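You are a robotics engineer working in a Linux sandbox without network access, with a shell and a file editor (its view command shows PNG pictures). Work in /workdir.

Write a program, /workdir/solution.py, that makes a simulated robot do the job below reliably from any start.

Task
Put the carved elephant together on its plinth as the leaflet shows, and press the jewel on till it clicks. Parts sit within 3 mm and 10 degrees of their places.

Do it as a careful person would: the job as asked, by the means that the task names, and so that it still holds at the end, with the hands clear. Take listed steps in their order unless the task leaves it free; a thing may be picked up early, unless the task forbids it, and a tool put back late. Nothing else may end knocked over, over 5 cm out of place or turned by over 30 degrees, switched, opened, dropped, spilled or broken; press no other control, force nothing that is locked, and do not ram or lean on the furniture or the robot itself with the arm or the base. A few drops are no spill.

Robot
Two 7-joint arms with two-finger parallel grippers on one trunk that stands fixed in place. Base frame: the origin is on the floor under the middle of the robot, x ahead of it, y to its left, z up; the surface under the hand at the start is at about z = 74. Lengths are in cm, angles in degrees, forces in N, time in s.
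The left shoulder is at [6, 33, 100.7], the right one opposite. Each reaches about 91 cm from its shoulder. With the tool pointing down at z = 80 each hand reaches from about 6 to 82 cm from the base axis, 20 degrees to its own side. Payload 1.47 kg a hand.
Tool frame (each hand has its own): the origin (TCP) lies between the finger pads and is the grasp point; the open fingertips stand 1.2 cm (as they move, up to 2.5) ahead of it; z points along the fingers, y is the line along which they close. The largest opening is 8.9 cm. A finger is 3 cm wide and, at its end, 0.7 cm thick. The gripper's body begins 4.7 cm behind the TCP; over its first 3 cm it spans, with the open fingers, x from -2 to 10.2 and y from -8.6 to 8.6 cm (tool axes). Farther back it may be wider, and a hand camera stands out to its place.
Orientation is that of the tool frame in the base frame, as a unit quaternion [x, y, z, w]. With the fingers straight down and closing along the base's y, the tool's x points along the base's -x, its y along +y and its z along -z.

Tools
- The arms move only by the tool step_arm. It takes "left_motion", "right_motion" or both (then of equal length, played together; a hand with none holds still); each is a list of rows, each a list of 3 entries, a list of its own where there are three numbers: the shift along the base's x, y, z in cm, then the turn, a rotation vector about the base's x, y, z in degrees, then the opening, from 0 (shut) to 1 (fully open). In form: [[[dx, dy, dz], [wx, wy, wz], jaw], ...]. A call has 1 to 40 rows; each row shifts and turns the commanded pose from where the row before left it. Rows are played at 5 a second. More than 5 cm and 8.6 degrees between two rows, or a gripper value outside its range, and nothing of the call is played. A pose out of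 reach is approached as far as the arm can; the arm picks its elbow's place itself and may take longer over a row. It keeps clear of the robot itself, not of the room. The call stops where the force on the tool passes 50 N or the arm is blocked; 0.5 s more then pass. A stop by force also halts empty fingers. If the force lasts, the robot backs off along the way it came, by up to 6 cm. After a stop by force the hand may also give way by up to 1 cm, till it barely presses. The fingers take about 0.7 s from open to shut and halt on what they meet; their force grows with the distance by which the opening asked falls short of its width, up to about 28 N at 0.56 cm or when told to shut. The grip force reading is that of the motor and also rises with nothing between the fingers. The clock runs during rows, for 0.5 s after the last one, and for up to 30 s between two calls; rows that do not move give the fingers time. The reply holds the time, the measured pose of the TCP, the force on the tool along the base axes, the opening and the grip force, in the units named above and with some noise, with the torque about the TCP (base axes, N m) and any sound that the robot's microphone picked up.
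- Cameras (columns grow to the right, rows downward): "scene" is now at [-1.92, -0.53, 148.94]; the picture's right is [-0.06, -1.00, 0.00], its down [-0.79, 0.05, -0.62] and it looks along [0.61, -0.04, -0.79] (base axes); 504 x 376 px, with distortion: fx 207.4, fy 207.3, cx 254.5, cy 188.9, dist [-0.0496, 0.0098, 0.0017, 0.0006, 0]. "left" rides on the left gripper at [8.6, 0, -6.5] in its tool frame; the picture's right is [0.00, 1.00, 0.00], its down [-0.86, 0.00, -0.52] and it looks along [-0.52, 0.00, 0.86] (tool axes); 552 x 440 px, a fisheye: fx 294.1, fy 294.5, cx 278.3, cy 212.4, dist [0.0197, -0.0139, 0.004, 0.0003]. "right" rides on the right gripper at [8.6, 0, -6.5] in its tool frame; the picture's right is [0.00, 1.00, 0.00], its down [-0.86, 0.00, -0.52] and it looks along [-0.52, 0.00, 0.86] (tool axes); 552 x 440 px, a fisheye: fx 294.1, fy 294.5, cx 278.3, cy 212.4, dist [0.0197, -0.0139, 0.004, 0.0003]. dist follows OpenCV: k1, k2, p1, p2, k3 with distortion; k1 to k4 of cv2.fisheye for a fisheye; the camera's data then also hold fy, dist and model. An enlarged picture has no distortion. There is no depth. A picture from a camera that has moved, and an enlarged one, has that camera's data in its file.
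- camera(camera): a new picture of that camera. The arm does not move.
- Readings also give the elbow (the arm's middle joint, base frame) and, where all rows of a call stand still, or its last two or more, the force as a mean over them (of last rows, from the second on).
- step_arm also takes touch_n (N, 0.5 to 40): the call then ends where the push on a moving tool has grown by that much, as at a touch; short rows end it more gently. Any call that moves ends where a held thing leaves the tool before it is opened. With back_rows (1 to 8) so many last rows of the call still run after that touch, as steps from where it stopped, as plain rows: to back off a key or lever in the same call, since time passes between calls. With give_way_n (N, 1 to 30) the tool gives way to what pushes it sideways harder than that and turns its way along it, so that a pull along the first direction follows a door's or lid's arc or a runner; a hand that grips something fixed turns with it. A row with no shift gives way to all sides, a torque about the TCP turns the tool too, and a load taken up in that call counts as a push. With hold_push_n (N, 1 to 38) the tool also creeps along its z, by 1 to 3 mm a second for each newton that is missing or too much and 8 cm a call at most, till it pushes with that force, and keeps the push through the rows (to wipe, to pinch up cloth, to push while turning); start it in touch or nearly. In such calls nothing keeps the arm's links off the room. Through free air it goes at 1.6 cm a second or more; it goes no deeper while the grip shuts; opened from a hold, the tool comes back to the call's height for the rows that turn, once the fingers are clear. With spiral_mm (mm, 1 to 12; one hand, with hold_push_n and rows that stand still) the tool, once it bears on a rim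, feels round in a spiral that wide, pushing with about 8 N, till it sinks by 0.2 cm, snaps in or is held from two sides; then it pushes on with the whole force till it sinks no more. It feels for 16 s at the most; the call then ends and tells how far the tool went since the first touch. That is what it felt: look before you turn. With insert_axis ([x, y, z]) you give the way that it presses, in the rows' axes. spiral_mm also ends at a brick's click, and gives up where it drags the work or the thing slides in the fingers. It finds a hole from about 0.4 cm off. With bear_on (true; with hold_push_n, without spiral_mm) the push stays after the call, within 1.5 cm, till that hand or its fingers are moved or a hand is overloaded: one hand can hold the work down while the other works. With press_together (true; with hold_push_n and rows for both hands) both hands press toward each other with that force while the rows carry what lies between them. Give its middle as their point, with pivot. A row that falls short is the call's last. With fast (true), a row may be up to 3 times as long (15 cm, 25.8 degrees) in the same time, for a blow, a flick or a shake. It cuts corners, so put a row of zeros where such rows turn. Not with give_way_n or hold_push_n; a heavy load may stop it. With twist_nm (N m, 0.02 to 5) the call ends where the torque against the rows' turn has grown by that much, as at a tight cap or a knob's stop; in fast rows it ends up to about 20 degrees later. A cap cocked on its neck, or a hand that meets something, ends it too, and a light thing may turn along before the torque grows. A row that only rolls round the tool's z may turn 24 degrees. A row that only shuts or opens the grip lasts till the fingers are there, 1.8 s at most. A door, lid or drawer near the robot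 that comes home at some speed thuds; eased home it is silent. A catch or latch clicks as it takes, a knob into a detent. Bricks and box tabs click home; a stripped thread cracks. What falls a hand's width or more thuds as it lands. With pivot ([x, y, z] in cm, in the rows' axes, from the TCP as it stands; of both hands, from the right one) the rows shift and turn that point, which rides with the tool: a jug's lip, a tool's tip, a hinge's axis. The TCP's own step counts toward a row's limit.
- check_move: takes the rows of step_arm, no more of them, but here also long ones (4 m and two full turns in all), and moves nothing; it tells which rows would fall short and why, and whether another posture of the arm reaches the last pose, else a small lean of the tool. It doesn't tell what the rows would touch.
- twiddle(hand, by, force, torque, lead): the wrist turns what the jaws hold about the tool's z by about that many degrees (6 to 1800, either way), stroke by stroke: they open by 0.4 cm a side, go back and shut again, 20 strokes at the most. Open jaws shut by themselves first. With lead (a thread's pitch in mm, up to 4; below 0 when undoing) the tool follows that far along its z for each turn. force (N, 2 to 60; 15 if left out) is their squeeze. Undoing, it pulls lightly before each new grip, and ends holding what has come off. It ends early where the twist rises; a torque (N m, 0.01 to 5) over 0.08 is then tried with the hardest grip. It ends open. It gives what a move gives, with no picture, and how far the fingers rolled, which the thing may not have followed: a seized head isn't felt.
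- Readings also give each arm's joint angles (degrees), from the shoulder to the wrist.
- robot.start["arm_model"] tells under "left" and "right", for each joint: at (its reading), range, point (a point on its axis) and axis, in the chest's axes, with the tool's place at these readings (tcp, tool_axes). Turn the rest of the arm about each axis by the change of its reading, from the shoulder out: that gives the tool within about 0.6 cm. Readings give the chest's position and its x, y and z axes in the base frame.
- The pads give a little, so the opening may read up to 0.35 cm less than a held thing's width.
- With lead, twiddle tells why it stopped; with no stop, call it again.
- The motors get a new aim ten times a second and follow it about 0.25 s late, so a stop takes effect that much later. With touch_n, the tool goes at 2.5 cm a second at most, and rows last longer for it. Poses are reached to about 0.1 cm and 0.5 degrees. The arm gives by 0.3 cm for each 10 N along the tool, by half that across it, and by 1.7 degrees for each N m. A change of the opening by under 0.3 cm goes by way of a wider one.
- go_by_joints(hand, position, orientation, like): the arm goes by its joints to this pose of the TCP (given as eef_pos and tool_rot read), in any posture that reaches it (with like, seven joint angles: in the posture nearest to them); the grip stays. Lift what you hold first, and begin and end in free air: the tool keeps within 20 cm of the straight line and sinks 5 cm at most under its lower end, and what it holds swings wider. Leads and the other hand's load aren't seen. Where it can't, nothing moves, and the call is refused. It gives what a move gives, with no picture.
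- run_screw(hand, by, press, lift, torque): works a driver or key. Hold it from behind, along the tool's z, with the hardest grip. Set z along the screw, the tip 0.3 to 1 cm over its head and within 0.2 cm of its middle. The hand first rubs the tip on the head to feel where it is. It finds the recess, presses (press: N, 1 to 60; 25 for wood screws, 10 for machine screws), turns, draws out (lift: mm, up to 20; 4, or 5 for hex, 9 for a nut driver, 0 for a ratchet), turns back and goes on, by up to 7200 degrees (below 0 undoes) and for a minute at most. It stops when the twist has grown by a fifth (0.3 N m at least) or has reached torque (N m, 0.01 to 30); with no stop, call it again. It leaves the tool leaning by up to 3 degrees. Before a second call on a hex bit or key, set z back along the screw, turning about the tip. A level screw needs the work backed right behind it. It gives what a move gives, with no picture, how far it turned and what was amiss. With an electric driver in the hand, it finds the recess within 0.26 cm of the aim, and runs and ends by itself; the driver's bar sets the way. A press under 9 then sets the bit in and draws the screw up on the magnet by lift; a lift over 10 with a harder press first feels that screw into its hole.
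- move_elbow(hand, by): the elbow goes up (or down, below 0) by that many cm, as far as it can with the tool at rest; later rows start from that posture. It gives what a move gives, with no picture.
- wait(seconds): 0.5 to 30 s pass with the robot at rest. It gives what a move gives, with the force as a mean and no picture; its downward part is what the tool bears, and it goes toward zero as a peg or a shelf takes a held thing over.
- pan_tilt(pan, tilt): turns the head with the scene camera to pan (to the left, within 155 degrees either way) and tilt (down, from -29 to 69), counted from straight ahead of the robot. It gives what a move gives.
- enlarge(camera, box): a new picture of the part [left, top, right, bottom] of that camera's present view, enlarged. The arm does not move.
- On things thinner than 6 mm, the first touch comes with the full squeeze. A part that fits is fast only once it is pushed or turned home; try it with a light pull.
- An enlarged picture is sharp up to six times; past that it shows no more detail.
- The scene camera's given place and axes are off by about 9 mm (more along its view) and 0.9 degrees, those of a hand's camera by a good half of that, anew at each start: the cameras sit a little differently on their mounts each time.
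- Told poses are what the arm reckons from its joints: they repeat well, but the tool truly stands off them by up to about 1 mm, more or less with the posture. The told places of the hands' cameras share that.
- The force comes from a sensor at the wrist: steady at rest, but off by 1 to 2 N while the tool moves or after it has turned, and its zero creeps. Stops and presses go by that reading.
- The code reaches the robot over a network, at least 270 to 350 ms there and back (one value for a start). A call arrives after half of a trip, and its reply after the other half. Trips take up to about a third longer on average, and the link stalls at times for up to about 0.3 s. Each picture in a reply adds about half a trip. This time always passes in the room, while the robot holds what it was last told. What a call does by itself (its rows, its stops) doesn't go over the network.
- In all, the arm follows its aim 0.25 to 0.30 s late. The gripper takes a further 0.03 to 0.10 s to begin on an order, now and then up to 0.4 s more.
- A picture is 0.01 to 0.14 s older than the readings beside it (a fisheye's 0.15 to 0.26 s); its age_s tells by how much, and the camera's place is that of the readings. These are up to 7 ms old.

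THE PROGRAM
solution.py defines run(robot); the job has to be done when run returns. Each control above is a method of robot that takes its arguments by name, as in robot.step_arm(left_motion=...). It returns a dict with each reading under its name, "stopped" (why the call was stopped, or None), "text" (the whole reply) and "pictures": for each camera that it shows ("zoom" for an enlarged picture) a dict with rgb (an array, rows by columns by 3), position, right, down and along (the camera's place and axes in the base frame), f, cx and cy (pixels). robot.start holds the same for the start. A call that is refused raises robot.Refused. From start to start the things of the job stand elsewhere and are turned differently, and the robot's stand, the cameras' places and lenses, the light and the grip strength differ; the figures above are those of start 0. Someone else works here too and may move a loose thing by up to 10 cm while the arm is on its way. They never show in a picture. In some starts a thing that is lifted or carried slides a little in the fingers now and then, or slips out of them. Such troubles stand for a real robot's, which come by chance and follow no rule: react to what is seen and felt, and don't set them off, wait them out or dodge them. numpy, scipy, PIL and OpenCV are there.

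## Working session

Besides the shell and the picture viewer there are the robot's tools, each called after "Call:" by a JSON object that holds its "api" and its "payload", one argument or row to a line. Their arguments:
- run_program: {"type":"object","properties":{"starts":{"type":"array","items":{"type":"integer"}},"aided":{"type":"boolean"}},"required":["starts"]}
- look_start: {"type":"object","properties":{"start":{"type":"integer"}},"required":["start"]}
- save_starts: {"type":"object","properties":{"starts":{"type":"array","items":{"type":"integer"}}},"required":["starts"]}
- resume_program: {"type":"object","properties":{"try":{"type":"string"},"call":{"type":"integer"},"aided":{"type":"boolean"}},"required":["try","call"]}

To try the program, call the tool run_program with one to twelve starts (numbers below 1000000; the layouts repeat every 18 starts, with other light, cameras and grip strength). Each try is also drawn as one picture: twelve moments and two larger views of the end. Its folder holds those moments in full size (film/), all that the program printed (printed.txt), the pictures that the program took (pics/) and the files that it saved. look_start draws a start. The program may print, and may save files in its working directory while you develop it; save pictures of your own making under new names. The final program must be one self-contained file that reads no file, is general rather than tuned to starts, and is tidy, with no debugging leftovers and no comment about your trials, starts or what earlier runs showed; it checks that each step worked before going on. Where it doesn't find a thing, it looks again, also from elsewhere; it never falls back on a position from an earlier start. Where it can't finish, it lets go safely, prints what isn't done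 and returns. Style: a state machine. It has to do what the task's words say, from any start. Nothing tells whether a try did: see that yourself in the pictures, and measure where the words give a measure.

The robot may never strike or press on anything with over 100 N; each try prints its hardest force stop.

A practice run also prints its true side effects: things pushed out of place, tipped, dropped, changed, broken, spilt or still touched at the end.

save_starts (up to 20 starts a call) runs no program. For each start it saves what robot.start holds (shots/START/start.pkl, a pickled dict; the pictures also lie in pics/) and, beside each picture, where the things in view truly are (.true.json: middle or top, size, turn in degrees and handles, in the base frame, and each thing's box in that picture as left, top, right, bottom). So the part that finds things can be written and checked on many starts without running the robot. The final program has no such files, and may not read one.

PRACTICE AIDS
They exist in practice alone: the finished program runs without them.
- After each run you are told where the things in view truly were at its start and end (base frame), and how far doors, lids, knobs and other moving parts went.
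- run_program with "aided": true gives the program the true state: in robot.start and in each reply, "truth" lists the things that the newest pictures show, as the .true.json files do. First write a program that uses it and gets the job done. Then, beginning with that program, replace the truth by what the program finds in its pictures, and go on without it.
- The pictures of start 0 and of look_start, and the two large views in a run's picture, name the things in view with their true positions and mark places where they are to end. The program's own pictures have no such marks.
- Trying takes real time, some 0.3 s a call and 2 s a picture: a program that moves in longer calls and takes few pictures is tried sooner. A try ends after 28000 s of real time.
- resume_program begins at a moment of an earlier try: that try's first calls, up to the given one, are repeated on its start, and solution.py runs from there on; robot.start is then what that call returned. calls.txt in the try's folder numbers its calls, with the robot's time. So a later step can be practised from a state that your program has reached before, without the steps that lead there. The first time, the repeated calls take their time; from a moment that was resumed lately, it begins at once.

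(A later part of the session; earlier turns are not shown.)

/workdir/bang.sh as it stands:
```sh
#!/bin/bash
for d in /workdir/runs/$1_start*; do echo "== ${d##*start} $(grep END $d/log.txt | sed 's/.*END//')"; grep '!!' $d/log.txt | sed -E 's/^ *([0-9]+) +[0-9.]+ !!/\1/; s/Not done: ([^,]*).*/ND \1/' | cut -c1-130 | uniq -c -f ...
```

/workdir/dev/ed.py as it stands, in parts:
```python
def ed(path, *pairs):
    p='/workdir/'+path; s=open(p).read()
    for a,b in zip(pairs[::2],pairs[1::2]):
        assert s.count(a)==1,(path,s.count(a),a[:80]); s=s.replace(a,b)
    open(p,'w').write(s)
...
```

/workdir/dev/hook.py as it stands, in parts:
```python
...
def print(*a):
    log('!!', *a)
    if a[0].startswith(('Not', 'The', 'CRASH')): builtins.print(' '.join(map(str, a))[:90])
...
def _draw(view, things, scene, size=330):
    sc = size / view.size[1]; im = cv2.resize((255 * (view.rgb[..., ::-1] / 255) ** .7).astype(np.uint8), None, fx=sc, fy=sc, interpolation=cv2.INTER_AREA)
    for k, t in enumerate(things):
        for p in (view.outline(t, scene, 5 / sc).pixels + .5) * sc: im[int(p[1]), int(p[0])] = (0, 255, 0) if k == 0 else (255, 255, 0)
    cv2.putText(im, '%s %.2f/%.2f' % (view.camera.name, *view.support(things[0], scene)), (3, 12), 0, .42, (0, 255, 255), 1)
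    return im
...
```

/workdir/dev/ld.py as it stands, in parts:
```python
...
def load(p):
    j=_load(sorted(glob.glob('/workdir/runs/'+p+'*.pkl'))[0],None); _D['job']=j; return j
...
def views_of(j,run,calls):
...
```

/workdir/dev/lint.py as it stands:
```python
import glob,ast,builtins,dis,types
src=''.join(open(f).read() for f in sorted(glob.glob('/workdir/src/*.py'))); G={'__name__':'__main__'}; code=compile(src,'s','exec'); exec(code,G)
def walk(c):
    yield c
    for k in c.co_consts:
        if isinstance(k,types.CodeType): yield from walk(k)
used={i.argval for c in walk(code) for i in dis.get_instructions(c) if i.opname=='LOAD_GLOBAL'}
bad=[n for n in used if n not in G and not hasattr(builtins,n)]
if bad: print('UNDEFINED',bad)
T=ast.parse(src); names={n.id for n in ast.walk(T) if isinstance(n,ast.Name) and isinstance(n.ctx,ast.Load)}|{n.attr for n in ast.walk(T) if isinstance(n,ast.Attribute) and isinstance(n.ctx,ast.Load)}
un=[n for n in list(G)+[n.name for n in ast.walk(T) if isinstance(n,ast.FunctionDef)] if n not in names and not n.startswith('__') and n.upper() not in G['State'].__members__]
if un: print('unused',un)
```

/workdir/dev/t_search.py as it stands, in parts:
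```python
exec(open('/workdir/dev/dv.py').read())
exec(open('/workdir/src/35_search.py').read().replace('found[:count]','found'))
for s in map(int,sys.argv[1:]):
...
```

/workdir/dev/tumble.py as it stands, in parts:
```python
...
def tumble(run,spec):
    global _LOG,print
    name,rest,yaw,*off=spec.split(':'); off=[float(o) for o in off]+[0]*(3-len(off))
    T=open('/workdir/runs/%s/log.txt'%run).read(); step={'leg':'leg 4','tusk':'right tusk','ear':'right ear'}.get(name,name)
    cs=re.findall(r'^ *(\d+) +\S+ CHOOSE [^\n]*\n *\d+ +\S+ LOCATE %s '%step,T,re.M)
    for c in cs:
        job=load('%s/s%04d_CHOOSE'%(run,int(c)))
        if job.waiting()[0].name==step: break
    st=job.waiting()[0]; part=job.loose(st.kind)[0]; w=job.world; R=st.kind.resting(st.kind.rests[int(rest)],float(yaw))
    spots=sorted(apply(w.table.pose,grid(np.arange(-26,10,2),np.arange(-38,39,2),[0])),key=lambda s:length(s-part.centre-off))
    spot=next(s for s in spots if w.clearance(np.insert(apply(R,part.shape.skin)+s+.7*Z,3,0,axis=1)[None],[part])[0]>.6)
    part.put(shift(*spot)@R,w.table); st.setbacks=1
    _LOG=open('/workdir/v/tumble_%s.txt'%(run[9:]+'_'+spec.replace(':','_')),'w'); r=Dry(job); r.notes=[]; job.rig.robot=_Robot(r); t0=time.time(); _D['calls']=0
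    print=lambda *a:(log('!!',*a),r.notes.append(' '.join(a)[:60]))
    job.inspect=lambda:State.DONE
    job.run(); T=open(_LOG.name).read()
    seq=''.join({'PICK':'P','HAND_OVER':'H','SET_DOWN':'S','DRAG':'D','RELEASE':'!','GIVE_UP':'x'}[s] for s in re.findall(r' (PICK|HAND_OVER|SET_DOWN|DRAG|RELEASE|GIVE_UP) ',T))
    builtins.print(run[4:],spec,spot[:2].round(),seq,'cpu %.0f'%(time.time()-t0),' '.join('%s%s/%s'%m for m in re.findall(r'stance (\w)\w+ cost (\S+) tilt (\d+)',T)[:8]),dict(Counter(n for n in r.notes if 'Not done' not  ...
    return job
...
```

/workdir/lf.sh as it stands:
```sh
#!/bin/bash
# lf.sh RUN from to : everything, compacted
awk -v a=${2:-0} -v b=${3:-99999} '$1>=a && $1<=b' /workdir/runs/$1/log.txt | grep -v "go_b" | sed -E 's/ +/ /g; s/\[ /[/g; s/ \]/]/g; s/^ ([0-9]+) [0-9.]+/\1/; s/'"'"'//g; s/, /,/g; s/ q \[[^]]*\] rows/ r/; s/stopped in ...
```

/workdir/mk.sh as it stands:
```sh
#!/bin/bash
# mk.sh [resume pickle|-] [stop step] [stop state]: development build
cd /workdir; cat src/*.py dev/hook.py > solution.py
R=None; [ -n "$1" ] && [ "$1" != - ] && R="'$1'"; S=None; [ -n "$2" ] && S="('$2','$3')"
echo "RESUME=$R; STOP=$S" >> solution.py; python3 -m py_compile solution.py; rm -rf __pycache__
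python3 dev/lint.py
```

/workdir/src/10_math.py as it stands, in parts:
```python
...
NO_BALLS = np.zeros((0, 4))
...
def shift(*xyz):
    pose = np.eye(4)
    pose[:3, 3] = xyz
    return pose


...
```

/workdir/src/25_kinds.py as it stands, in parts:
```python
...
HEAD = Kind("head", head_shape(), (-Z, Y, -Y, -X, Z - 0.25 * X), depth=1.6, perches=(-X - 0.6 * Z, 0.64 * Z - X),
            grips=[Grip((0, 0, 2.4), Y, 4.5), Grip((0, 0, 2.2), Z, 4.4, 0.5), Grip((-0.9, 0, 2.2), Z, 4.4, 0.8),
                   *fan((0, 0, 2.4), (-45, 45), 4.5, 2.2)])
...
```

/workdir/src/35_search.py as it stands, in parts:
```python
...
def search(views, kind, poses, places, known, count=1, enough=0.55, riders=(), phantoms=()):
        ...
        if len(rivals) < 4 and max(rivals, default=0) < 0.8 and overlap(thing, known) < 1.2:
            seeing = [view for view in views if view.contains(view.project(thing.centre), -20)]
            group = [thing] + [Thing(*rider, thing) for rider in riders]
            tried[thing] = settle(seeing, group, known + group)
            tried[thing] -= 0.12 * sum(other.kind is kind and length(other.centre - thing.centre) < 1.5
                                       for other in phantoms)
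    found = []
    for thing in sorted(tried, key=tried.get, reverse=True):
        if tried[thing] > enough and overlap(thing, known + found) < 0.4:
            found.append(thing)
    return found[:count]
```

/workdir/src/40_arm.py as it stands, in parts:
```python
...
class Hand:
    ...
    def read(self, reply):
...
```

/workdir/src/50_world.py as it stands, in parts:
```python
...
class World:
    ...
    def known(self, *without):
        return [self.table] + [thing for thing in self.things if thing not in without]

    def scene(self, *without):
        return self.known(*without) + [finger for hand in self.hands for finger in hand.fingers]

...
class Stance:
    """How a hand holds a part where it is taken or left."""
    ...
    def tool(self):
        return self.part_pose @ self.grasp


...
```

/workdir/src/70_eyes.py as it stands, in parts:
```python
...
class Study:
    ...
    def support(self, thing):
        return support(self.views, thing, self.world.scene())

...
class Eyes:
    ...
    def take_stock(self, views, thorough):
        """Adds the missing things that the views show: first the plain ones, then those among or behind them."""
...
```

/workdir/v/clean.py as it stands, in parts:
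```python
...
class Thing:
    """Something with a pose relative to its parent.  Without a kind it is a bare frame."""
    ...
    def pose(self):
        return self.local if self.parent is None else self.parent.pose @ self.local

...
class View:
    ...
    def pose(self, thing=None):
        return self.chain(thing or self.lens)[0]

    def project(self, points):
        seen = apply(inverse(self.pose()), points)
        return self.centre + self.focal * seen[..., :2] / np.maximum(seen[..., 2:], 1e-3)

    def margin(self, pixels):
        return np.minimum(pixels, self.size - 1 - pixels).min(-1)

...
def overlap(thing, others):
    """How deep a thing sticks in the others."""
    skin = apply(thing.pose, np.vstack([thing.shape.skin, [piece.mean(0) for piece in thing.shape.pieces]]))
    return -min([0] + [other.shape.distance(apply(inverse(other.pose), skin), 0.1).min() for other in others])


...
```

```bash
cd /workdir && cat dev/ld.py; sed -n 325,345p src/50_world.py; grep -n "TEST DROP right tusk" runs/034_start123/log.txt; grep -n "TEST DROP head" runs/034_start127/log.txt
```

```text
exec(open('/workdir/dev/dv.py').read())
os.chdir('/workdir/v'); exec(open('/workdir/dev/hook.py').read()); RESUME=STOP=None; print=builtins.print; _LOG=sys.stdout
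def load(p):
    j=_load(sorted(glob.glob('/workdir/runs/'+p+'*.pkl'))[0],None); _D['job']=j; return j
_save=lambda j:None
def _dump(job,path):
    job.study=None; job.stances={}
    with open(path,'wb') as f:
        p = _P(f); N = _named(); p.ids = {id(v): k for k, v in N.items()}; p.ids.update({id(v.shape): k + '.shape' for k, v in N.items() if isinstance(v, Kind)}); p.dump(job)
def show(s): return '%s c%.1f w%.1f tilt%.0f tip%s dir%s x%s q%s'%(s.hand.name[0],s.cost,s.width,angle_between(s.tool[:3, 2], -Z),apply(s.grasp, [0, 0, fingertip(s.width)]),s.grasp[:3,2],s.grasp[:3,0],s.grip)
def pic(run,call):
    d=glob.glob('/workdir/runs/'+run)[0]
    calls=[int(l.split()[0]) for l in open(d+'/calls.txt') if 'enlarge' in l]
    fs=sorted(glob.glob(d+'/pics/*_zoom.png'),key=lambda f:int(os.path.basename(f).split('_')[0]))
    f=fs[calls.index(call)-len(calls)]; p=json.load(open(f[:-3]+'json')); p['rgb']=cv2.imread(f)[...,::-1].copy(); return p
def views_of(j,run,calls):
    out=[]
    for c in calls:
        p=pic(run,c); cam=j.eyes.head
        if p['rgb'].shape[:2]!=(376,504) and p['position'][2]<140:
            last=[l.split() for l in open('/workdir/runs/'+run+'/log.txt') if l.split()[2:3] in (['go_b'],['step']) and int(l.split()[0])<c][-1]
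            cam=j.rig.hands['lr'.index(last[3])].camera
        out.append(j.eyes.view(cam,p,p['rgb']))
        if cam is not j.eyes.head: out[-1].spheres=NO_BALLS
    return out
def why(j,T,row=0,cols=None):
    h=T.hand;W=T.world
    for c in cols or range(len(T.poses)):
        tool=T.poses[c]@T.grasps.tools[row]; w=T.grasps.widths[row]
        q,cc=W.postures(h,tool[None],h.other.balls(REST_POSTURE[None])[0]); out=[]
        for end in (tool@shift(0,0,-7),shifted(tool,T.outlet+5*Z)):
            e,ch=h.arm.follow(end[None],q); out.append((ch.round()[0],e.round()[0],W.arm_clearance(h,e,NO_BALLS,links_only=True).round(1)[0]))
        print(c,tool[:3,2].round(2),q.round(),cc,out,np.array([W.clearance(carried(tool@shift(0,0,-b),gripper_balls([opening_for(w)])),[T.part])[0] for b in (0,1.5,3.5,7)]))
                best = total, giving, tools[row], takings[row][0]
    return best


def relay_stances(hand, part, takings):
    """Stances in which a hand can hold a part only to pass it back for one of the other's takings."""
    grasps = grasps_of(part.kind)
    for among in grasps.by_side():
        row = np.where(among, grasps.costs, np.inf).argmin()
        held = Stance(hand, part.pose, grasps.tools[row], grasps.widths[row], None, grasps.costs[row], grasps.grips[row])
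        pair = handover_pair(part.kind, [held], takings)
        if pair:
            yield replace(held, cost=pair[0] + 1)


def meeting(world, giver, grasp):
    """The posture in which a hand should offer its load, and the one in which the other should wait; or None."""
    taker = giver.other
    poses = np.tile(np.eye(4), (1500, 1, 1))
    poses[:, :3, :3] = Rotation.random(len(poses), random_state=0).as_matrix()
    poses[:, :3, 3] = world.front * X + np.random.default_rng(0).uniform((12, -25, 86), (28, 25, 104), (len(poses), 3))
562: 616 1159.9 !! TEST DROP right tusk tilt 90 from 2.6
414: 463  881.0 !! TEST DROP head tilt 65 from 2.5
```

```bash
cd /workdir && W=200 ./lf.sh 034_start127 462 500 | head -50; W=200 ./lf.sh 034_start123 612 640 | head -30
```

```text
463 step r [63.9 -19.43 79.62] w 4.36 r 14 {touch_n: 4} 
463 !! TEST DROP head tilt 65 from 2.5
464 step r [63.88 -19.45 79.62] w 7.39 r 1 
465 step r [59.02 -16.98 85.18] w 7.39 r 4 
465 !! head: dropped for test
465 RECOVER head 
465 SEEK head 
473 stock MISSING [head]
476 stock MISSING [head]
479 stock MISSING [head]
483 stock MISSING [head]
487 stock MISSING [head]
491 stock MISSING [head]
495 stock MISSING [head]
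499 stock MISSING [head]
612 step r [87.87 -37.05 84.98] w 5.28 r 10 
616 step r [62.84 -20.55 78.31] w 5.28 r 15 {touch_n: 4} 
616 !! TEST DROP right tusk tilt 90 from 2.6
617 step r [62.84 -20.56 78.32] w 8.25 r 1 
618 step r [65.04 -21.9 86.75] w 8.25 r 5 
618 !! right tusk: dropped for test
618 RECOVER right tusk 
618 SEEK right tusk 
626 stock tusk .00 [97. -47.] MISSING []
626 CHOOSE right tusk 
626 LOCATE right tusk 
632 fit tusk [r,r] moved [.07 -.09 .2 2.33 -10.95 .06] d.106 sup [.19 1.] true-est [-35.08 26.63 -.36]
632 !! right tusk: the part is not where it was
632 RECOVER right tusk 
632 SEEK right tusk 
640 stock tusk .00 [104. -48.] MISSING []
640 CHOOSE right tusk 
640 LOCATE right tusk 
```

```bash
cd /workdir && export OMP_NUM_THREADS=1 OPENBLAS_NUM_THREADS=1 && W=220 ./lf.sh 034_start127 499 560 | grep -v step | head -24; grep -n "fit head" runs/034_start127/log.txt | sed -E 's/.*true-est/ /' | head -12; cat > v/t2.py <<'E'
exec(open('/workdir/dev/ld.py').read())
_sheet=lambda *a,**k:None; _LOG=open('/dev/null','w')
def calls(run,a,b): return [int(l.split()[0]) for l in open('/workdir/runs/'+run+'/calls.txt') if 'enlarge' in l and a<int(l.split()[0])<=b]
run='034_start123'; j=load(run+'/s0626_CHOOSE'); V=views_of(j,run,calls(run,618,626)); j.world.things.pop()
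old=list(j.world.things); j.eyes.take_stock(V,True)
print([(t.kind.name,t.centre,t.pose[2,:3]*-1,np.round(support(V,t,j.world.scene()),2)) for t in j.world.things if t not in old])
E
python3 v/t2.py
```

```text
499 stock MISSING [head]
502 stock MISSING [head]
506 stock MISSING [head]
509 stock MISSING [head]
512 stock MISSING [head]
516 stock MISSING [head]
519 stock MISSING [head]
523 stock MISSING [head]
527 stock MISSING [head]
527 CHOOSE head 
527 !! head: the part is not in sight
527 RECOVER head 
527 SEEK head 
535 stock MISSING [head]
538 stock head .76 [65. -21.] MISSING []
538 CHOOSE head 
538 LOCATE head 
543 fit head [s,r,r] moved [.31 .1 .13 -.2 -.1 -.28] d.078 sup [.84 1.] true-est [-.03 .03 .14]
543 PLAN head 
543 stance right cost .8 tilt 26 tip [-.45 0. 1.62] dir [-.5 0. -.87]
543 APPROACH head 
548 fit head [s,r,r,r] moved [-.03 .01 -.01 .04 -.02 -.02] d.070 sup [.85 1.] true-est [-.02 .03 .16]
548 PICK head 
553 ROUTE head 
  [ 0.05 -0.04  0.11] yaw -82.0/-82 tilt 0
  [ 0.04 -0.04  0.11] yaw -82.0/-82 tilt 0
  [-0.03  0.03  0.14] yaw 0.0/-0 tilt 56
  [-0.02  0.03  0.16] yaw 0.0/-0 tilt 56
  [-0.01  0.04  0.06] yaw -2.0/-1 tilt 56
  [-0.05 -0.05  0.04] yaw -2.0/-2 tilt 56
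  [0.13 0.01 0.12] yaw 178.0/178 tilt 0
  [0.06 0.06 0.1 ] yaw 179.0/179 tilt 1
  [0.08 0.04 0.15] yaw 178.0/178 tilt 1
  [ 0.15 -0.02  0.1 ] yaw 178.0/178 tilt 0
[('tusk', array([ 62.43, -20.93,  74.36]), array([ 1.  ,  0.  , -0.07]), array([0.69, 1.  ]))]
```

```bash
cd /workdir && export OMP_NUM_THREADS=1 OPENBLAS_NUM_THREADS=1 && cat > v/t2.py <<'E'
exec(open('/workdir/dev/ld.py').read())
_LOG=open('/dev/null','w')
def calls(run,a,b): return [int(l.split()[0]) for l in open('/workdir/runs/'+run+'/calls.txt') if 'enlarge' in l and a<int(l.split()[0])<=b]
run='034_start127'; k=load(run+'/s0543_PLAN'); P=k.part.pose; print(-P[2,:3],k.part.bottom,k.part.centre)
j=load(run+'/s0527_CHOOSE'); V=views_of(j,run,calls(run,465,473))
for v in V: v.spheres=NO_BALLS
for h in j.rig.hands: h.tool.local=shift(0,0,200)
for v in V: v.frozen={}
t=Thing(HEAD,P); print('support at truth',support(V,t,j.world.known()+[t]), settle(V,[t],j.world.known()+[t]),overlap(t,j.world.known()))
_settle=settle
def settle(views,group,scene):
    s=_settle(views,group,scene); t=group[0]; print(t.centre,-t.pose[2,:3],round(s,2)); return s
_sheet=lambda *a,**k:None
old=list(j.world.things); j.eyes.take_stock(V,True)
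print([(t.kind.name,t.centre,t.pose[2,:3]*-1,np.round(support(V,t,j.world.scene()),2)) for t in j.world.things if t not in old])
v=max(V,key=lambda v:v.margin(v.project(t.centre))); im=_draw(v,[t],j.world.known()+[t],752); cv2.imwrite('/workdir/v/a.png',im)
E
python3 v/t2.py
```

```text
[-0.83  0.08 -0.56] 73.8980723628813 [ 65.13 -20.63  78.57]
support at truth (np.float64(0.6939659599371301), np.float64(1.0)) 0.7871120983475237 0.58120197057724
[ 65.76 -20.77  77.95] [-0.83  0.08 -0.55] 0.0
[ 65.74 -20.76  77.98] [-0.83  0.08 -0.55] 0.78
[ 66.44 -20.97  78.05] [-0.9  -0.16  0.41] 0.42
[ 65.71 -20.76  78.  ] [-0.83  0.08 -0.55] 0.78
[ 67.42 -21.3   75.62] [-0.33 -0.15  0.93] 0.0
[ 67.54 -21.35  75.87] [-0.49 -0.18  0.85] 0.0
[ 65.14 -20.79  77.48] [-0.98  0.09 -0.16] 0.0
[44.71 40.94 78.46] [-0.84  0.11  0.52] 0.32
[ 45.9  -18.37  80.38] [-0.83 -0.03 -0.56] 0.39
[ 46.6  -16.68  78.49] [-0.86  0.18  0.48] 0.23
[ 48.52 -18.53  78.79] [-0.97  0.03 -0.25] 0.3
[ 46.7  -16.55  78.33] [-0.49  0.12  0.86] 0.27
[ 47.15 -16.56  78.85] [-0.89 -0.    0.46] 0.32
[ 48.01 -17.73  79.21] [-0.8   0.06 -0.6 ] 0.32
[]
```

```bash
cd /workdir && export OMP_NUM_THREADS=1 OPENBLAS_NUM_THREADS=1 && cat > v/t3.py <<'E'
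exec(open('/workdir/dev/ld.py').read())
run='034_start127'; k=load(run+'/s0543_PLAN')
for t in k.world.known(k.part): print(t.kind.name,round(t.shape.radius,1),round(overlap(k.part,[t]),2),t.centre)
E
python3 v/t3.py
```

```text
table 55.4 0 [67.86 -3.44 72.15]
leaflet 25.7 0 [83.83 -5.46 87.39]
plinth 9.1 0 [65.4  -5.32 74.87]
leg 3.3 0 [68.35 -6.92 78.02]
leg 3.3 0 [62.37 -6.77 78.01]
leg 3.3 0 [68.42 -3.92 78.04]
jewel 1.8 0 [ 69.88 -31.44  75.55]
ear holder 10.5 0 [ 53.1  -25.25  76.5 ]
leg holder 10.6 0 [69.   23.04 74.91]
tusk rest 5.8 0 [ 68.4  -41.79  74.78]
tail 2.8 0 [ 85.7  -38.88  74.44]
ear 2.7 0 [ 53.14 -25.25  78.06]
ear 2.7 0 [ 49.52 -19.74  78.06]
tusk 2.6 0 [ 70.84 -42.39  75.68]
tusk 2.6 0 [ 65.95 -41.38  75.66]
leg 3.3 0 [62.43 -3.78 78.02]
cup 2.1 0 [48.1   9.86 75.4 ]
body 7.9 0 [63.46 -5.35 84.29]
saddle 4.6 0 [65.35 -5.42 85.08]
```

View /workdir/v/a.png

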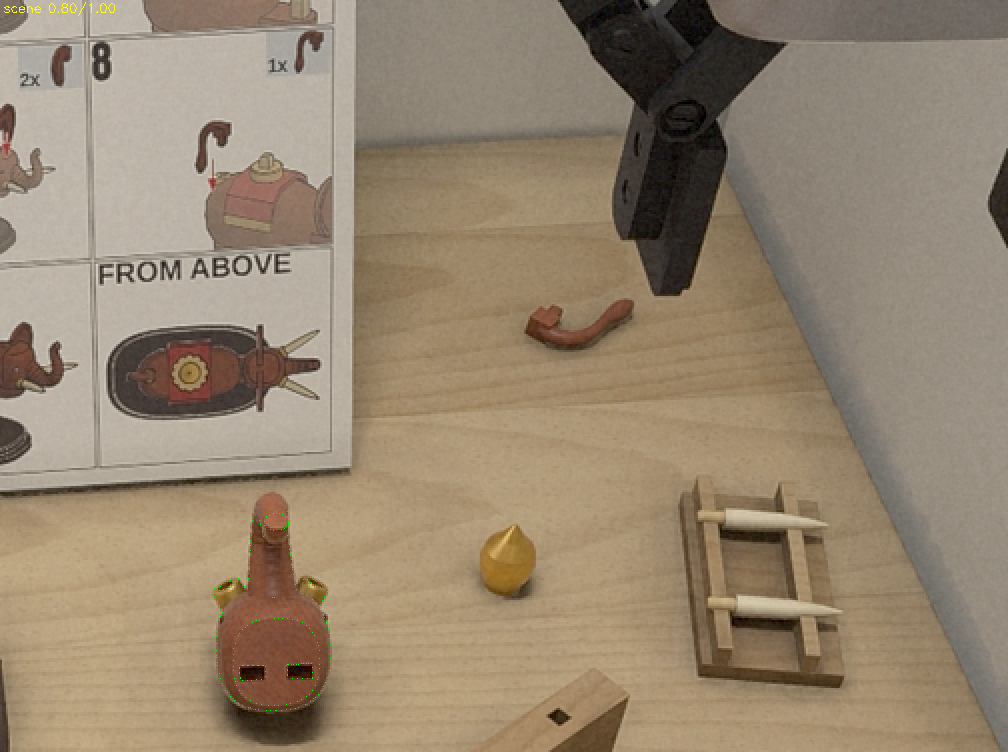

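```bash
cd /workdir && export OMP_NUM_THREADS=1 OPENBLAS_NUM_THREADS=1 && cat > v/e.py <<'E'
exec(open('/workdir/dev/ed.py').read())
ed('src/35_search.py','overlap(thing, known + found) < 0.4','overlap(thing, known[1:] + found) < 0.4')
ed('src/50_world.py','''        held = Stance(hand, part.pose, grasps.tools[row], grasps.widths[row], None, grasps.costs[row], grasps.grips[row])
''','''        held = Stance(hand, part.pose, grasps.tools[row], grasps.widths[row], None, grasps.costs[row],
                      grasps.grips[row])
''')
ed('dev/tumble.py','st.kind.rests[int(rest)]','(st.kind.rests+st.kind.perches)[int(rest)]')
E
python3 v/e.py; ./mk.sh -; python3 v/t2.py | tail -1; (timeout 500 python3 dev/tumble.py 033_start108 ear:2:0 ear:3:90 ear:4:200 ear:7:45 head:5:0 > v/o1 2>&1 &  timeout 500 python3 dev/tumble.py 033_start111 ear:3:0 ear:5:120 ear:6:270 tail:3:0 tail:4:90 tail:5:10 > v/o2 2>&1; wait); cat v/o1 v/o2
```

```text
[('head', array([ 65.71, -20.76,  78.  ]), array([-0.83,  0.08, -0.55]), array([0.78, 1.  ]))]
start108 ear:2:0 [ 62. -29.] PH! cpu 10 r2.5/12 l3.7/30 l0.8/30 
start108 ear:3:90 [ 58. -21.] PH! cpu 11 r2.3/13 l3.7/30 l0.8/30 
start108 ear:4:200 [ 62. -29.] PH! cpu 12 r4.5/9 l1.8/30 l0.4/30 
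start108 ear:7:45 [ 62. -23.] P! cpu 7 r1.8/33 r0.5/15 
start108 head:5:0 [ 68. -27.] P! cpu 7 r2.1/29 r0.8/30 
start111 ear:3:0 [ 52. -28.] PH! cpu 9 r1.7/2 l3.8/30 l0.9/30 
start111 ear:5:120 [ 52. -26.] PH! cpu 7 r2.0/9 l1.5/15 l0.5/15 
start111 ear:6:270 [ 52. -26.] PH! cpu 8 r2.1/15 l1.5/15 l0.5/15 
start111 tail:3:0 [ 60. -42.] PH! cpu 11 r2.4/0 l8.7/64 l2.2/64 
start111 tail:4:90 [ 60. -42.] PH! cpu 12 r2.8/3 l7.7/61 l2.9/61 
start111 tail:5:10 [ 60. -42.] PSPSPH! cpu 27 r0.8/9 r0.8/9 l0.3/10 l0.3/10 l2.5/10 r4.1/15 r1.6/15 
```

```bash
cd /workdir && sed -i "s/^DROPS = .*/DROPS = {'left ear': (0, 90), 'right ear': (0, 60), 'tail': (0, 180), 'cup': (85, 120), 'jewel': (50, 90)}/" dev/x_drop.py && ./mk.sh - && cat dev/x_drop.py >> solution.py; df -h /workdir | tail -1
```

```text
/dev/vda        252G   14G   69G  17% /
```

Call:
{"api": "run_program", "payload": {
  "starts": [130,131,132,133,134,135,136,137],
  "aided": true
}}

```text
start 130: the program ran to its end; ended at 1663 s after 870 calls; force stops 0; side effects: none; picture: runs/035_start130/film.png
truly, at the start (base frame, cm): oval plinth middle [62.8, -5.8, 74.9], turned -81.0 degrees; elephant leg middle [80.4, 36.0, 77.2], turned 68.0 degrees; elephant leg middle [46.9, 18.1, 77.2], turned -100.0 degrees; elephant leg middle [47.4, 23.2, 77.2], turned 44.0 degrees; elephant leg middle [65.9, 10.8, 77.2], turned 100.0 degrees; elephant body middle [62.3, 23.6, 78.0], turned -105.0 degrees; elephant head middle [74.0, -22.5, 77.0], turned -104.0 degrees; elephant ear middle [60.2, -27.6, 78.1], turned 94.0 degrees; elephant ear middle [60.7, -34.1, 78.1], turned 94.0 degrees; elephant tail middle [68.9, -11.0, 75.1], turned 179.0 degrees; wooden tusk middle [83.0, -33.5, 75.7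], turned -64.0 degrees; wooden tusk middle [87.5, -31.3, 75.7], turned -64.0 degrees; saddle middle [50.1, -1.9, 76.2], turned 55.0 degrees; lotus cup middle [49.7, -17.5, 75.5], turned -54.0 degrees; flame jewel middle [52.2, -23.7, 75.7], turned 28.0 degrees; ear holder middle [60.7, -34.2, 76.6], turned -86.0 degrees
truly, at the end (base frame, cm): oval plinth middle [62.8, -5.9, 74.9], turned -81.0 degrees; elephant leg middle [60.8, -3.1, 78.0], turned -103.0 degrees; elephant leg middle [64.8, -8.6, 78.0], turned -32.0 degrees; elephant leg middle [61.8, -9.1, 78.0], turned 68.0 degrees; elephant leg middle [63.8, -2.7, 78.0], turned 138.0 degrees; elephant body middle [62.5, -4.1, 84.3], turned 99.0 degrees; elephant head middle [61.2, 4.0, 85.6], turned 98.0 degrees; elephant ear middle [71.0, -21.4, 74.2], turned -163.0 degrees; elephant ear middle [59.1, 1.3, 85.8], turned 98.0 degrees; elephant tail middle [48.9, -31.4, 74.5], turned 121.0 degrees; wooden tusk middle [58.5, 5.4, 83.7], turned -143.0 degrees; wooden tusk middle [63.4, 6.1, 83.7], turned -25.0 degrees; saddle middle [62.8, -5.9, 85.1], turned 99.0 degrees; lotus cup middle [49.7, -17.5, 75.5], turned -54.0 degrees; flame jewel middle [52.2, -23.7, 75.7], turned 28.0 degrees
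Not done: right ear, tail, cup, jewel

start 131: the program ran to its end; ended at 2461 s after 1355 calls; force stops 0; side effects: none; picture: runs/035_start131/film.png
truly, at the start (base frame, cm): oval plinth middle [69.3, -18.6, 74.9], turned 21.0 degrees; elephant leg middle [61.7, -5.5, 77.2], turned -121.0 degrees; elephant leg middle [61.3, 9.1, 77.2], turned -151.0 degrees; elephant leg middle [68.8, -3.7, 77.2], turned 40.0 degrees; elephant leg middle [87.5, 14.7, 77.2], turned 39.0 degrees; elephant body middle [52.3, -3.6, 77.9], turned -85.0 degrees; elephant head middle [74.5, -35.9, 77.0], turned -112.0 degrees; elephant ear middle [61.2, -35.7, 78.1], turned 94.0 degrees; elephant ear middle [61.7, -42.3, 78.1], turned 94.0 degrees; elephant tail middle [62.7, -27.1, 74.5], turned 137.0 degrees; wooden tusk middle [76.2, -47.0, 75.7], turned -99.0 degrees; wooden tusk middle [81.2, -47.8, 75.7], turned -99.0 degrees; saddle middle [61.1, 19.0, 76.2], turned -92.0 degrees; lotus cup middle [47.4, -37.2, 75.5], turned -120.0 degrees; flame jewel middle [69.5, -51.4, 75.7], turned 50.0 degrees; ear holder middle [61.6, -42.3, 76.6], turned -86.0 degrees
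truly, at the end (base frame, cm): oval plinth middle [69.3, -18.6, 74.9], turned 21.0 degrees; elephant leg middle [71.5, -16.1, 78.0], turned 156.0 degrees; elephant leg middle [72.6, -18.9, 78.0], turned -84.0 degrees; elephant leg middle [67.1, -21.1, 78.0], turned 47.0 degrees; elephant leg middle [65.9, -18.3, 78.0], turned -13.0 degrees; elephant body middle [67.6, -19.3, 84.3], turned -159.0 degrees; elephant head middle [60.0, -22.3, 85.6], turned -158.0 degrees; elephant ear middle [63.1, -23.7, 85.8], turned -158.0 degrees; elephant ear middle [61.3, -19.1, 85.8], turned 22.0 degrees; elephant tail middle [74.2, -16.7, 84.2], turned -159.0 degrees; wooden tusk middle [59.3, -25.4, 83.6], turned 140.0 degrees; wooden tusk middle [57.4, -20.5, 83.6], turned 82.0 degrees; saddle middle [69.3, -18.6, 85.1], turned -159.0 degrees; lotus cup middle [69.3, -18.6, 88.8], turned -68.0 degrees; flame jewel middle [69.3, -18.6, 91.1], turned -58.0 degrees
The elephant is together and the jewel has clicked.

start 132: the program ran to its end; ended at 1926 s after 1063 calls; force stops 0; side effects: none; picture: runs/035_start132/film.png
truly, at the start (base frame, cm): oval plinth middle [46.3, -4.0, 74.9], turned 177.0 degrees; elephant leg middle [41.1, 10.7, 77.2], turned -137.0 degrees; elephant leg middle [35.1, 12.6, 77.2], turned 49.0 degrees; elephant leg middle [52.3, 31.0, 77.2], turned 161.0 degrees; elephant leg middle [59.2, -8.6, 77.2], turned 69.0 degrees; elephant body middle [49.7, 11.8, 78.0], turned -91.0 degrees; elephant head middle [62.2, -30.8, 77.0], turned -89.0 degrees; elephant ear middle [47.2, -30.4, 78.1], turned 97.0 degrees; elephant ear middle [48.0, -36.9, 78.1], turned 97.0 degrees; elephant tail middle [64.3, -12.2, 74.5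], turned 141.0 degrees; wooden tusk middle [64.2, -41.4, 75.7], turned -81.0 degrees; wooden tusk middle [69.1, -40.6, 75.7], turned -81.0 degrees; saddle middle [31.8, 4.9, 76.2], turned -23.0 degrees; lotus cup middle [34.5, -13.9, 75.5], turned 20.0 degrees; flame jewel middle [38.3, -34.3, 75.7], turned 153.0 degrees; ear holder middle [47.9, -36.9, 76.6], turned -83.0 degrees
truly, at the end (base frame, cm): oval plinth middle [46.3, -4.0, 74.9], turned 177.0 degrees; elephant leg middle [49.4, -2.7, 78.0], turned -6.0 degrees; elephant leg middle [49.2, -5.7, 78.0], turned 120.0 degrees; elephant leg middle [43.4, -2.3, 78.0], turned -3.0 degrees; elephant leg middle [43.3, -5.3, 78.0], turned -174.0 degrees; elephant body middle [44.5, -3.9, 84.3], turned 177.0 degrees; elephant head middle [36.4, -3.4, 85.6], turned 175.0 degrees; elephant ear middle [38.5, -6.1, 85.8], turned 175.0 degrees; elephant ear middle [39.0, -1.2, 85.8], turned -6.0 degrees; elephant tail middle [51.6, -4.3, 84.2], turned 177.0 degrees; wooden tusk middle [34.4, -5.9, 83.6], turned 121.0 degrees; wooden tusk middle [34.8, -0.7, 83.6], turned 55.0 degrees; saddle middle [46.4, -4.1, 85.1], turned -3.0 degrees; lotus cup middle [46.4, -4.0, 88.8], turned 87.0 degrees; flame jewel middle [46.4, -4.0, 91.1], turned 16.0 degrees; ear holder middle [47.9, -36.9, 76.6], turned -83.0 degrees
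The elephant is together and the jewel has clicked.

start 133: the program ran to its end; ended at 1875 s after 1089 calls; force stops 0; side effects: none; picture: runs/035_start133/film.png
truly, at the start (base frame, cm): oval plinth middle [43.5, -11.7, 74.9], turned 101.0 degrees; elephant leg middle [31.2, 7.4, 77.2], turned -26.0 degrees; elephant leg middle [52.4, 19.1, 77.2], turned 149.0 degrees; elephant leg middle [66.7, 23.2, 77.2], turned 165.0 degrees; elephant leg middle [61.2, -22.7, 77.2], turned 160.0 degrees; elephant body middle [44.6, 8.1, 77.9], turned 77.0 degrees; elephant head middle [57.4, -31.9, 77.0], turned -101.0 degrees; elephant ear middle [46.7, -31.5, 78.1], turned 83.0 degrees; elephant ear middle [45.9, -38.0, 78.1], turned 83.0 degrees; elephant tail middle [72.3, -37.3, 74.5], turned 49.0 degrees; wooden tusk middle [58.2, -48.0, 75.7], turned -60.0 degrees; wooden tusk middle [62.6, -45.5, 75.7], turned -61.0 degrees; saddle middle [31.4, 0.5, 76.2], turned 74.0 degrees; lotus cup middle [57.5, -2.5, 75.5], turned 71.0 degrees; flame jewel middle [31.2, -17.3, 75.7], turned 112.0 degrees; ear holder middle [45.8, -38.0, 76.6], turned -97.0 degrees
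truly, at the end (base frame, cm): oval plinth middle [43.5, -11.7, 74.9], turned 101.0 degrees; elephant leg middle [45.7, -14.4, 78.0], turned 17.0 degrees; elephant leg middle [42.7, -15.0, 78.0], turned 162.0 degrees; elephant leg middle [41.4, -9.1, 78.0], turned -17.0 degrees; elephant leg middle [44.5, -8.5, 78.0], turned -157.0 degrees; elephant body middle [43.2, -9.9, 84.3], turned 101.0 degrees; elephant head middle [41.7, -1.9, 85.6], turned 100.0 degrees; elephant ear middle [44.5, -3.9, 85.8], turned -81.0 degrees; elephant ear middle [39.7, -4.6, 85.8], turned 100.0 degrees; elephant tail middle [44.6, -16.9, 84.2], turned 101.0 degrees; wooden tusk middle [38.8, -0.6, 83.6], turned -140.0 degrees; wooden tusk middle [43.9, 0.3, 83.6], turned -20.0 degrees; saddle middle [43.6, -11.8, 85.1], turned 101.0 degrees; lotus cup middle [43.6, -11.8, 88.8], turned 101.0 degrees; flame jewel middle [43.6, -11.8, 91.1], turned 34.0 degrees; ear holder middle [45.8, -37.9, 76.6], turned -98.0 degrees
The elephant is together and the jewel has clicked.

start 134: the program ran to its end; ended at 2078 s after 1211 calls; force stops 0; side effects: none; picture: runs/035_start134/film.png
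truly, at the start (base frame, cm): oval plinth middle [51.1, 0.3, 74.9], turned -71.0 degrees; elephant leg middle [40.7, 18.1, 77.2], turned 21.0 degrees; elephant leg middle [31.0, -2.2, 77.2], turned -161.0 degrees; elephant leg middle [67.8, 29.1, 77.2], turned -9.0 degrees; elephant leg middle [39.9, -6.9, 77.2], turned -28.0 degrees; elephant body middle [36.2, 30.8, 77.9], turned 160.0 degrees; elephant head middle [62.0, -21.5, 77.0], turned -92.0 degrees; elephant ear middle [40.4, -16.2, 78.1], turned 86.0 degrees; elephant ear middle [39.9, -22.8, 78.1], turned 86.0 degrees; elephant tail middle [30.4, -37.2, 74.5], turned -66.0 degrees; wooden tusk middle [50.2, -40.3, 75.7], turned -101.0 degrees; wooden tusk middle [55.1, -41.2, 75.7], turned -101.0 degrees; saddle middle [36.7, 4.8, 76.2], turned -124.0 degrees; lotus cup middle [62.8, 0.4, 75.5], turned -166.0 degrees; flame jewel middle [53.9, -13.4, 75.7], turned -25.0 degrees; ear holder middle [39.9, -22.8, 76.6], turned -94.0 degrees
truly, at the end (base frame, cm): oval plinth middle [51.1, 0.3, 74.9], turned -71.0 degrees; elephant leg middle [51.6, 3.6, 78.0], turned 40.0 degrees; elephant leg middle [53.5, -2.1, 78.0], turned -96.0 degrees; elephant leg middle [48.7, 2.6, 78.0], turned -19.0 degrees; elephant leg middle [50.7, -3.1, 78.0], turned -143.0 degrees; elephant body middle [50.5, 2.0, 84.3], turned 109.0 degrees; elephant head middle [47.8, 9.7, 85.6], turned 109.0 degrees; elephant ear middle [46.3, 6.6, 85.8], turned 110.0 degrees; elephant ear middle [50.9, 8.2, 85.8], turned -71.0 degrees; elephant tail middle [52.9, -4.7, 84.2], turned 109.0 degrees; wooden tusk middle [44.8, 10.5, 83.6], turned -131.0 degrees; wooden tusk middle [49.7, 12.2, 83.6], turned -9.0 degrees; saddle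 middle [51.2, 0.2, 85.1], turned -70.0 degrees; lotus cup middle [51.2, 0.2, 88.8], turned 110.0 degrees; flame jewel middle [51.2, 0.2, 91.1], turned 46.0 degrees; ear holder middle [39.9, -22.8, 76.6], turned -94.0 degrees
The elephant is together and the jewel has clicked.

start 135: the program ran to its end; ended at 1811 s after 1018 calls; force stops 0; side effects: none; picture: runs/035_start135/film.png
truly, at the start (base frame, cm): oval plinth middle [49.9, -8.8, 74.9], turned -99.0 degrees; elephant leg middle [51.3, 12.2, 77.2], turned -169.0 degrees; elephant leg middle [53.7, 26.6, 77.2], turned 14.0 degrees; elephant leg middle [73.2, 11.3, 77.2], turned -171.0 degrees; elephant leg middle [60.5, -9.2, 77.2], turned 107.0 degrees; elephant body middle [35.7, 15.0, 77.9], turned 119.0 degrees; elephant head middle [52.6, -30.1, 77.0], turned -85.0 degrees; elephant ear middle [40.5, -32.0, 78.1], turned 74.0 degrees; elephant ear middle [38.7, -38.3, 78.1], turned 74.0 degrees; elephant tail middle [34.0, -43.9, 75.2], turned -44.0 degrees; wooden tusk middle [54.6, -51.5, 75.7], turned -77.0 degrees; wooden tusk middle [59.5, -50.4, 75.7], turned -77.0 degrees; saddle middle [35.6, -20.8, 76.2], turned 12.0 degrees; lotus cup middle [34.3, -6.5, 75.5], turned 59.0 degrees; flame jewel middle [40.9, -1.1, 75.7], turned -179.0 degrees; ear holder middle [38.7, -38.3, 76.6], turned -106.0 degrees
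truly, at the end (base frame, cm): oval plinth middle [49.9, -8.8, 74.9], turned -99.0 degrees; elephant leg middle [51.0, -12.0, 78.0], turned -57.0 degrees; elephant leg middle [48.0, -11.6, 78.0], turned 20.0 degrees; elephant leg middle [48.9, -5.6, 78.0], turned 105.0 degrees; elephant leg middle [51.8, -6.1, 78.0], turned 159.0 degrees; elephant body middle [50.2, -7.0, 84.3], turned 81.0 degrees; elephant head middle [51.5, 1.0, 85.6], turned 81.0 degrees; elephant ear middle [48.7, -0.9, 85.8], turned 82.0 degrees; elephant ear middle [53.5, -1.7, 85.8], turned -100.0 degrees; elephant tail middle [49.2, -14.1, 84.2], turned 81.0 degrees; wooden tusk middle [49.2, 3.2, 83.6], turned 25.0 degrees; wooden tusk middle [54.3, 2.4, 83.6], turned -45.0 degrees; saddle middle [50.0, -8.8, 85.1], turned 81.0 degrees; lotus cup middle [50.0, -8.9, 88.8], turned -9.0 degrees; flame jewel middle [50.0, -8.9, 91.1], turned 95.0 degrees; ear holder middle [38.6, -38.3, 76.6], turned -106.0 degrees
The elephant is together and the jewel has clicked.

start 136: the program ran to its end; ended at 1721 s after 920 calls; force stops 0; side effects: none; picture: runs/035_start136/film.png
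truly, at the start (base frame, cm): oval plinth middle [68.1, -1.1, 74.9], turned 96.0 degrees; elephant leg middle [83.8, 24.6, 77.2], turned 174.0 degrees; elephant leg middle [43.4, -1.0, 77.2], turned 162.0 degrees; elephant leg middle [72.9, 25.3, 75.2], turned -89.0 degrees; elephant leg middle [72.4, 17.3, 77.2], turned 70.0 degrees; elephant body middle [53.6, 31.4, 77.9], turned 69.0 degrees; elephant head middle [70.0, -18.2, 77.0], turned -64.0 degrees; elephant ear middle [55.6, -18.6, 78.1], turned 104.0 degrees; elephant ear middle [57.1, -25.0, 78.1], turned 104.0 degrees; elephant tail middle [63.9, -32.3, 75.1], turned -12.0 degrees; wooden tusk middle [79.7, -36.8, 75.7], turned -67.0 degrees; wooden tusk middle [84.3, -34.8, 75.7], turned -67.0 degrees; saddle middle [46.4, 13.8, 76.2], turned 68.0 degrees; lotus cup middle [54.5, 4.2, 75.5], turned -125.0 degrees; flame jewel middle [45.1, -29.5, 75.7], turned 133.0 degrees; ear holder middle [57.1, -25.0, 76.6], turned -76.0 degrees
truly, at the end (base frame, cm): oval plinth middle [68.1, -1.1, 74.9], turned 96.0 degrees; elephant leg middle [66.3, 1.7, 78.0], turned 180.0 degrees; elephant leg middle [69.9, -4.0, 78.0], turned -177.0 degrees; elephant leg middle [69.3, 2.0, 78.0], turned -34.0 degrees; elephant leg middle [66.9, -4.3, 78.0], turned 121.0 degrees; elephant body middle [67.9, 0.7, 84.3], turned 97.0 degrees; elephant head middle [67.0, 8.8, 85.6], turned 93.0 degrees; elephant ear middle [64.7, 6.3, 85.8], turned 93.0 degrees; elephant ear middle [51.8, 14.4, 74.2], turned -14.0 degrees; elephant tail middle [63.9, -32.3, 75.1], turned -12.0 degrees; wooden tusk middle [64.4, 10.5, 83.7], turned 33.0 degrees; wooden tusk middle [69.4, 10.8, 83.7], turned 166.0 degrees; saddle middle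 [68.1, -1.2, 85.1], turned 97.0 degrees; lotus cup middle [54.5, 4.2, 75.5], turned -125.0 degrees; flame jewel middle [45.1, -29.5, 75.7], turned 133.0 degrees; ear holder middle [57.1, -25.0, 76.6], turned -76.0 degrees
Not done: right ear, tail, cup, jewel

start 137: the program ran to its end; ended at 1934 s after 1076 calls; force stops 0; side effects: none; picture: runs/035_start137/film.png
truly, at the start (base frame, cm): oval plinth middle [61.2, -16.7, 74.9], turned -173.0 degrees; elephant leg middle [55.4, 25.2, 77.2], turned 171.0 degrees; elephant leg middle [64.2, 27.4, 77.2], turned -164.0 degrees; elephant leg middle [48.4, -6.3, 77.2], turned 108.0 degrees; elephant leg middle [63.6, -2.2, 77.2], turned 16.0 degrees; elephant body middle [41.7, 18.3, 77.9], turned 145.0 degrees; elephant head middle [65.7, -35.0, 77.0], turned -82.0 degrees; elephant ear middle [54.0, -37.3, 78.1], turned 90.0 degrees; elephant ear middle [54.0, -43.9, 78.1], turned 90.0 degrees; elephant tail middle [59.9, -29.6, 74.5], turned 92.0 degrees; wooden tusk middle [72.0, -48.1, 75.7], turned -73.0 degrees; wooden tusk middle [76.8, -46.6, 75.7], turned -73.0 degrees; saddle middle [53.6, 6.1, 76.2], turned 9.0 degrees; lotus cup middle [38.1, -24.6, 75.5], turned -148.0 degrees; flame jewel middle [38.8, 6.1, 75.7], turned 106.0 degrees; leg holder middle [64.0, 13.0, 75.0], turned -90.0 degrees
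truly, at the end (base frame, cm): oval plinth middle [61.2, -16.7, 74.9], turned -173.0 degrees; elephant leg middle [64.0, -14.8, 78.0], turned -152.0 degrees; elephant leg middle [58.0, -15.6, 78.0], turned -126.0 degrees; elephant leg middle [64.4, -17.8, 78.0], turned -49.0 degrees; elephant leg middle [58.4, -18.6, 78.0], turned -127.0 degrees; elephant body middle [59.4, -16.9, 84.3], turned -173.0 degrees; elephant head middle [51.3, -17.9, 85.6], turned -173.0 degrees; elephant ear middle [53.9, -20.1, 85.8], turned -173.0 degrees; elephant ear middle [53.3, -15.2, 85.8], turned 7.0 degrees; elephant tail middle [66.5, -16.0, 84.2], turned -173.0 degrees; wooden tusk middle [49.8, -20.7, 83.6], turned 125.0 degrees; wooden tusk middle [49.2, -15.6, 83.6], turned 69.0 degrees; saddle middle [61.3, -16.6, 85.1], turned 7.0 degrees; lotus cup middle [61.3, -16.7, 88.8], turned 97.0 degrees; flame jewel middle [61.3, -16.7, 91.1], turned 145.0 degrees
The elephant is together and the jewel has clicked.
```

```bash
cd /workdir; ./bang.sh 035 | grep -v "dropped for test"
```

```text
== 130  real 2474 cpu 368
542 TEST DROP left ear tilt 29 from 1.6
619 right ear: the fingers did not get hold of the ear
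643 TEST DROP right ear tilt 40 from 2.9
869 ND right ear
== 131  real 3620 cpu 705
532 TEST DROP left ear tilt 47 from 1.6
640 TEST DROP right ear tilt 10 from 1.8
744 TEST DROP tail tilt 65 from 3.0
842 TEST DROP cup tilt 81 from 4.1
6x 912 cup: the part has shifted in the fingers
2x 1167 cup: its square hole is not in line with the peg; turning it on by a petal
1270 TEST DROP jewel tilt 51 from 3.9
1353 The elephant is together and the jewel has clicked.
== 132  real 2854 cpu 534
156 leg 3: the leg slipped out of the fingers
379 head: the part is not where it was
569 TEST DROP left ear tilt 38 from 1.6
677 TEST DROP right ear tilt 38 from 1.6
782 TEST DROP tail tilt 76 from 1.6
880 cup: the cup slipped out of the fingers
958 TEST DROP jewel tilt 54 from 3.8
1061 The elephant is together and the jewel has clicked.
== 133  real 2962 cpu 532
527 TEST DROP left ear tilt 38 from 1.5
635 TEST DROP right ear tilt 38 from 1.6
724 TEST DROP tail tilt 90 from 1.7
812 TEST DROP cup tilt 95 from 9.8
2x 876 cup: its square hole is not in line with the peg; turning it on by a petal
973 TEST DROP jewel tilt 75 from 9.8
1088 The elephant is together and the jewel has clicked.
== 134  real 3308 cpu 604
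530 TEST DROP left ear tilt 50 from 1.9
618 TEST DROP right ear tilt 40 from 2.9
709 TEST DROP tail tilt 102 from 1.8
804 TEST DROP cup tilt 92 from 9.4
6x 847 cup: its square hole is not in line with the peg; turning it on by a petal
1114 TEST DROP jewel tilt 54 from 3.8
1211 The elephant is together and the jewel has clicked.
== 135  real 2893 cpu 496
517 TEST DROP left ear tilt 30 from 1.6
596 right ear: the ear slipped out of the fingers
700 TEST DROP tail tilt 32 from 7.0
809 TEST DROP cup tilt 80 from 7.9
846 cup: its square hole is not in line with the peg; turning it on by a petal
916 TEST DROP jewel tilt 54 from 5.3
1017 The elephant is together and the jewel has clicked.
== 136  real 2573 cpu 476
542 TEST DROP left ear tilt 26 from 1.7
634 TEST DROP right ear tilt 30 from 1.7
918 ND right ear
== 137  real 2959 cpu 540
501 TEST DROP left ear tilt 28 from 1.5
608 TEST DROP right ear tilt 38 from 1.7
713 TEST DROP tail tilt 68 from 3.1
838 TEST DROP cup tilt 91 from 9.2
880 cup: its square hole is not in line with the peg; turning it on by a petal
943 TEST DROP jewel tilt 69 from 4.5
1075 The elephant is together and the jewel has clicked.
```

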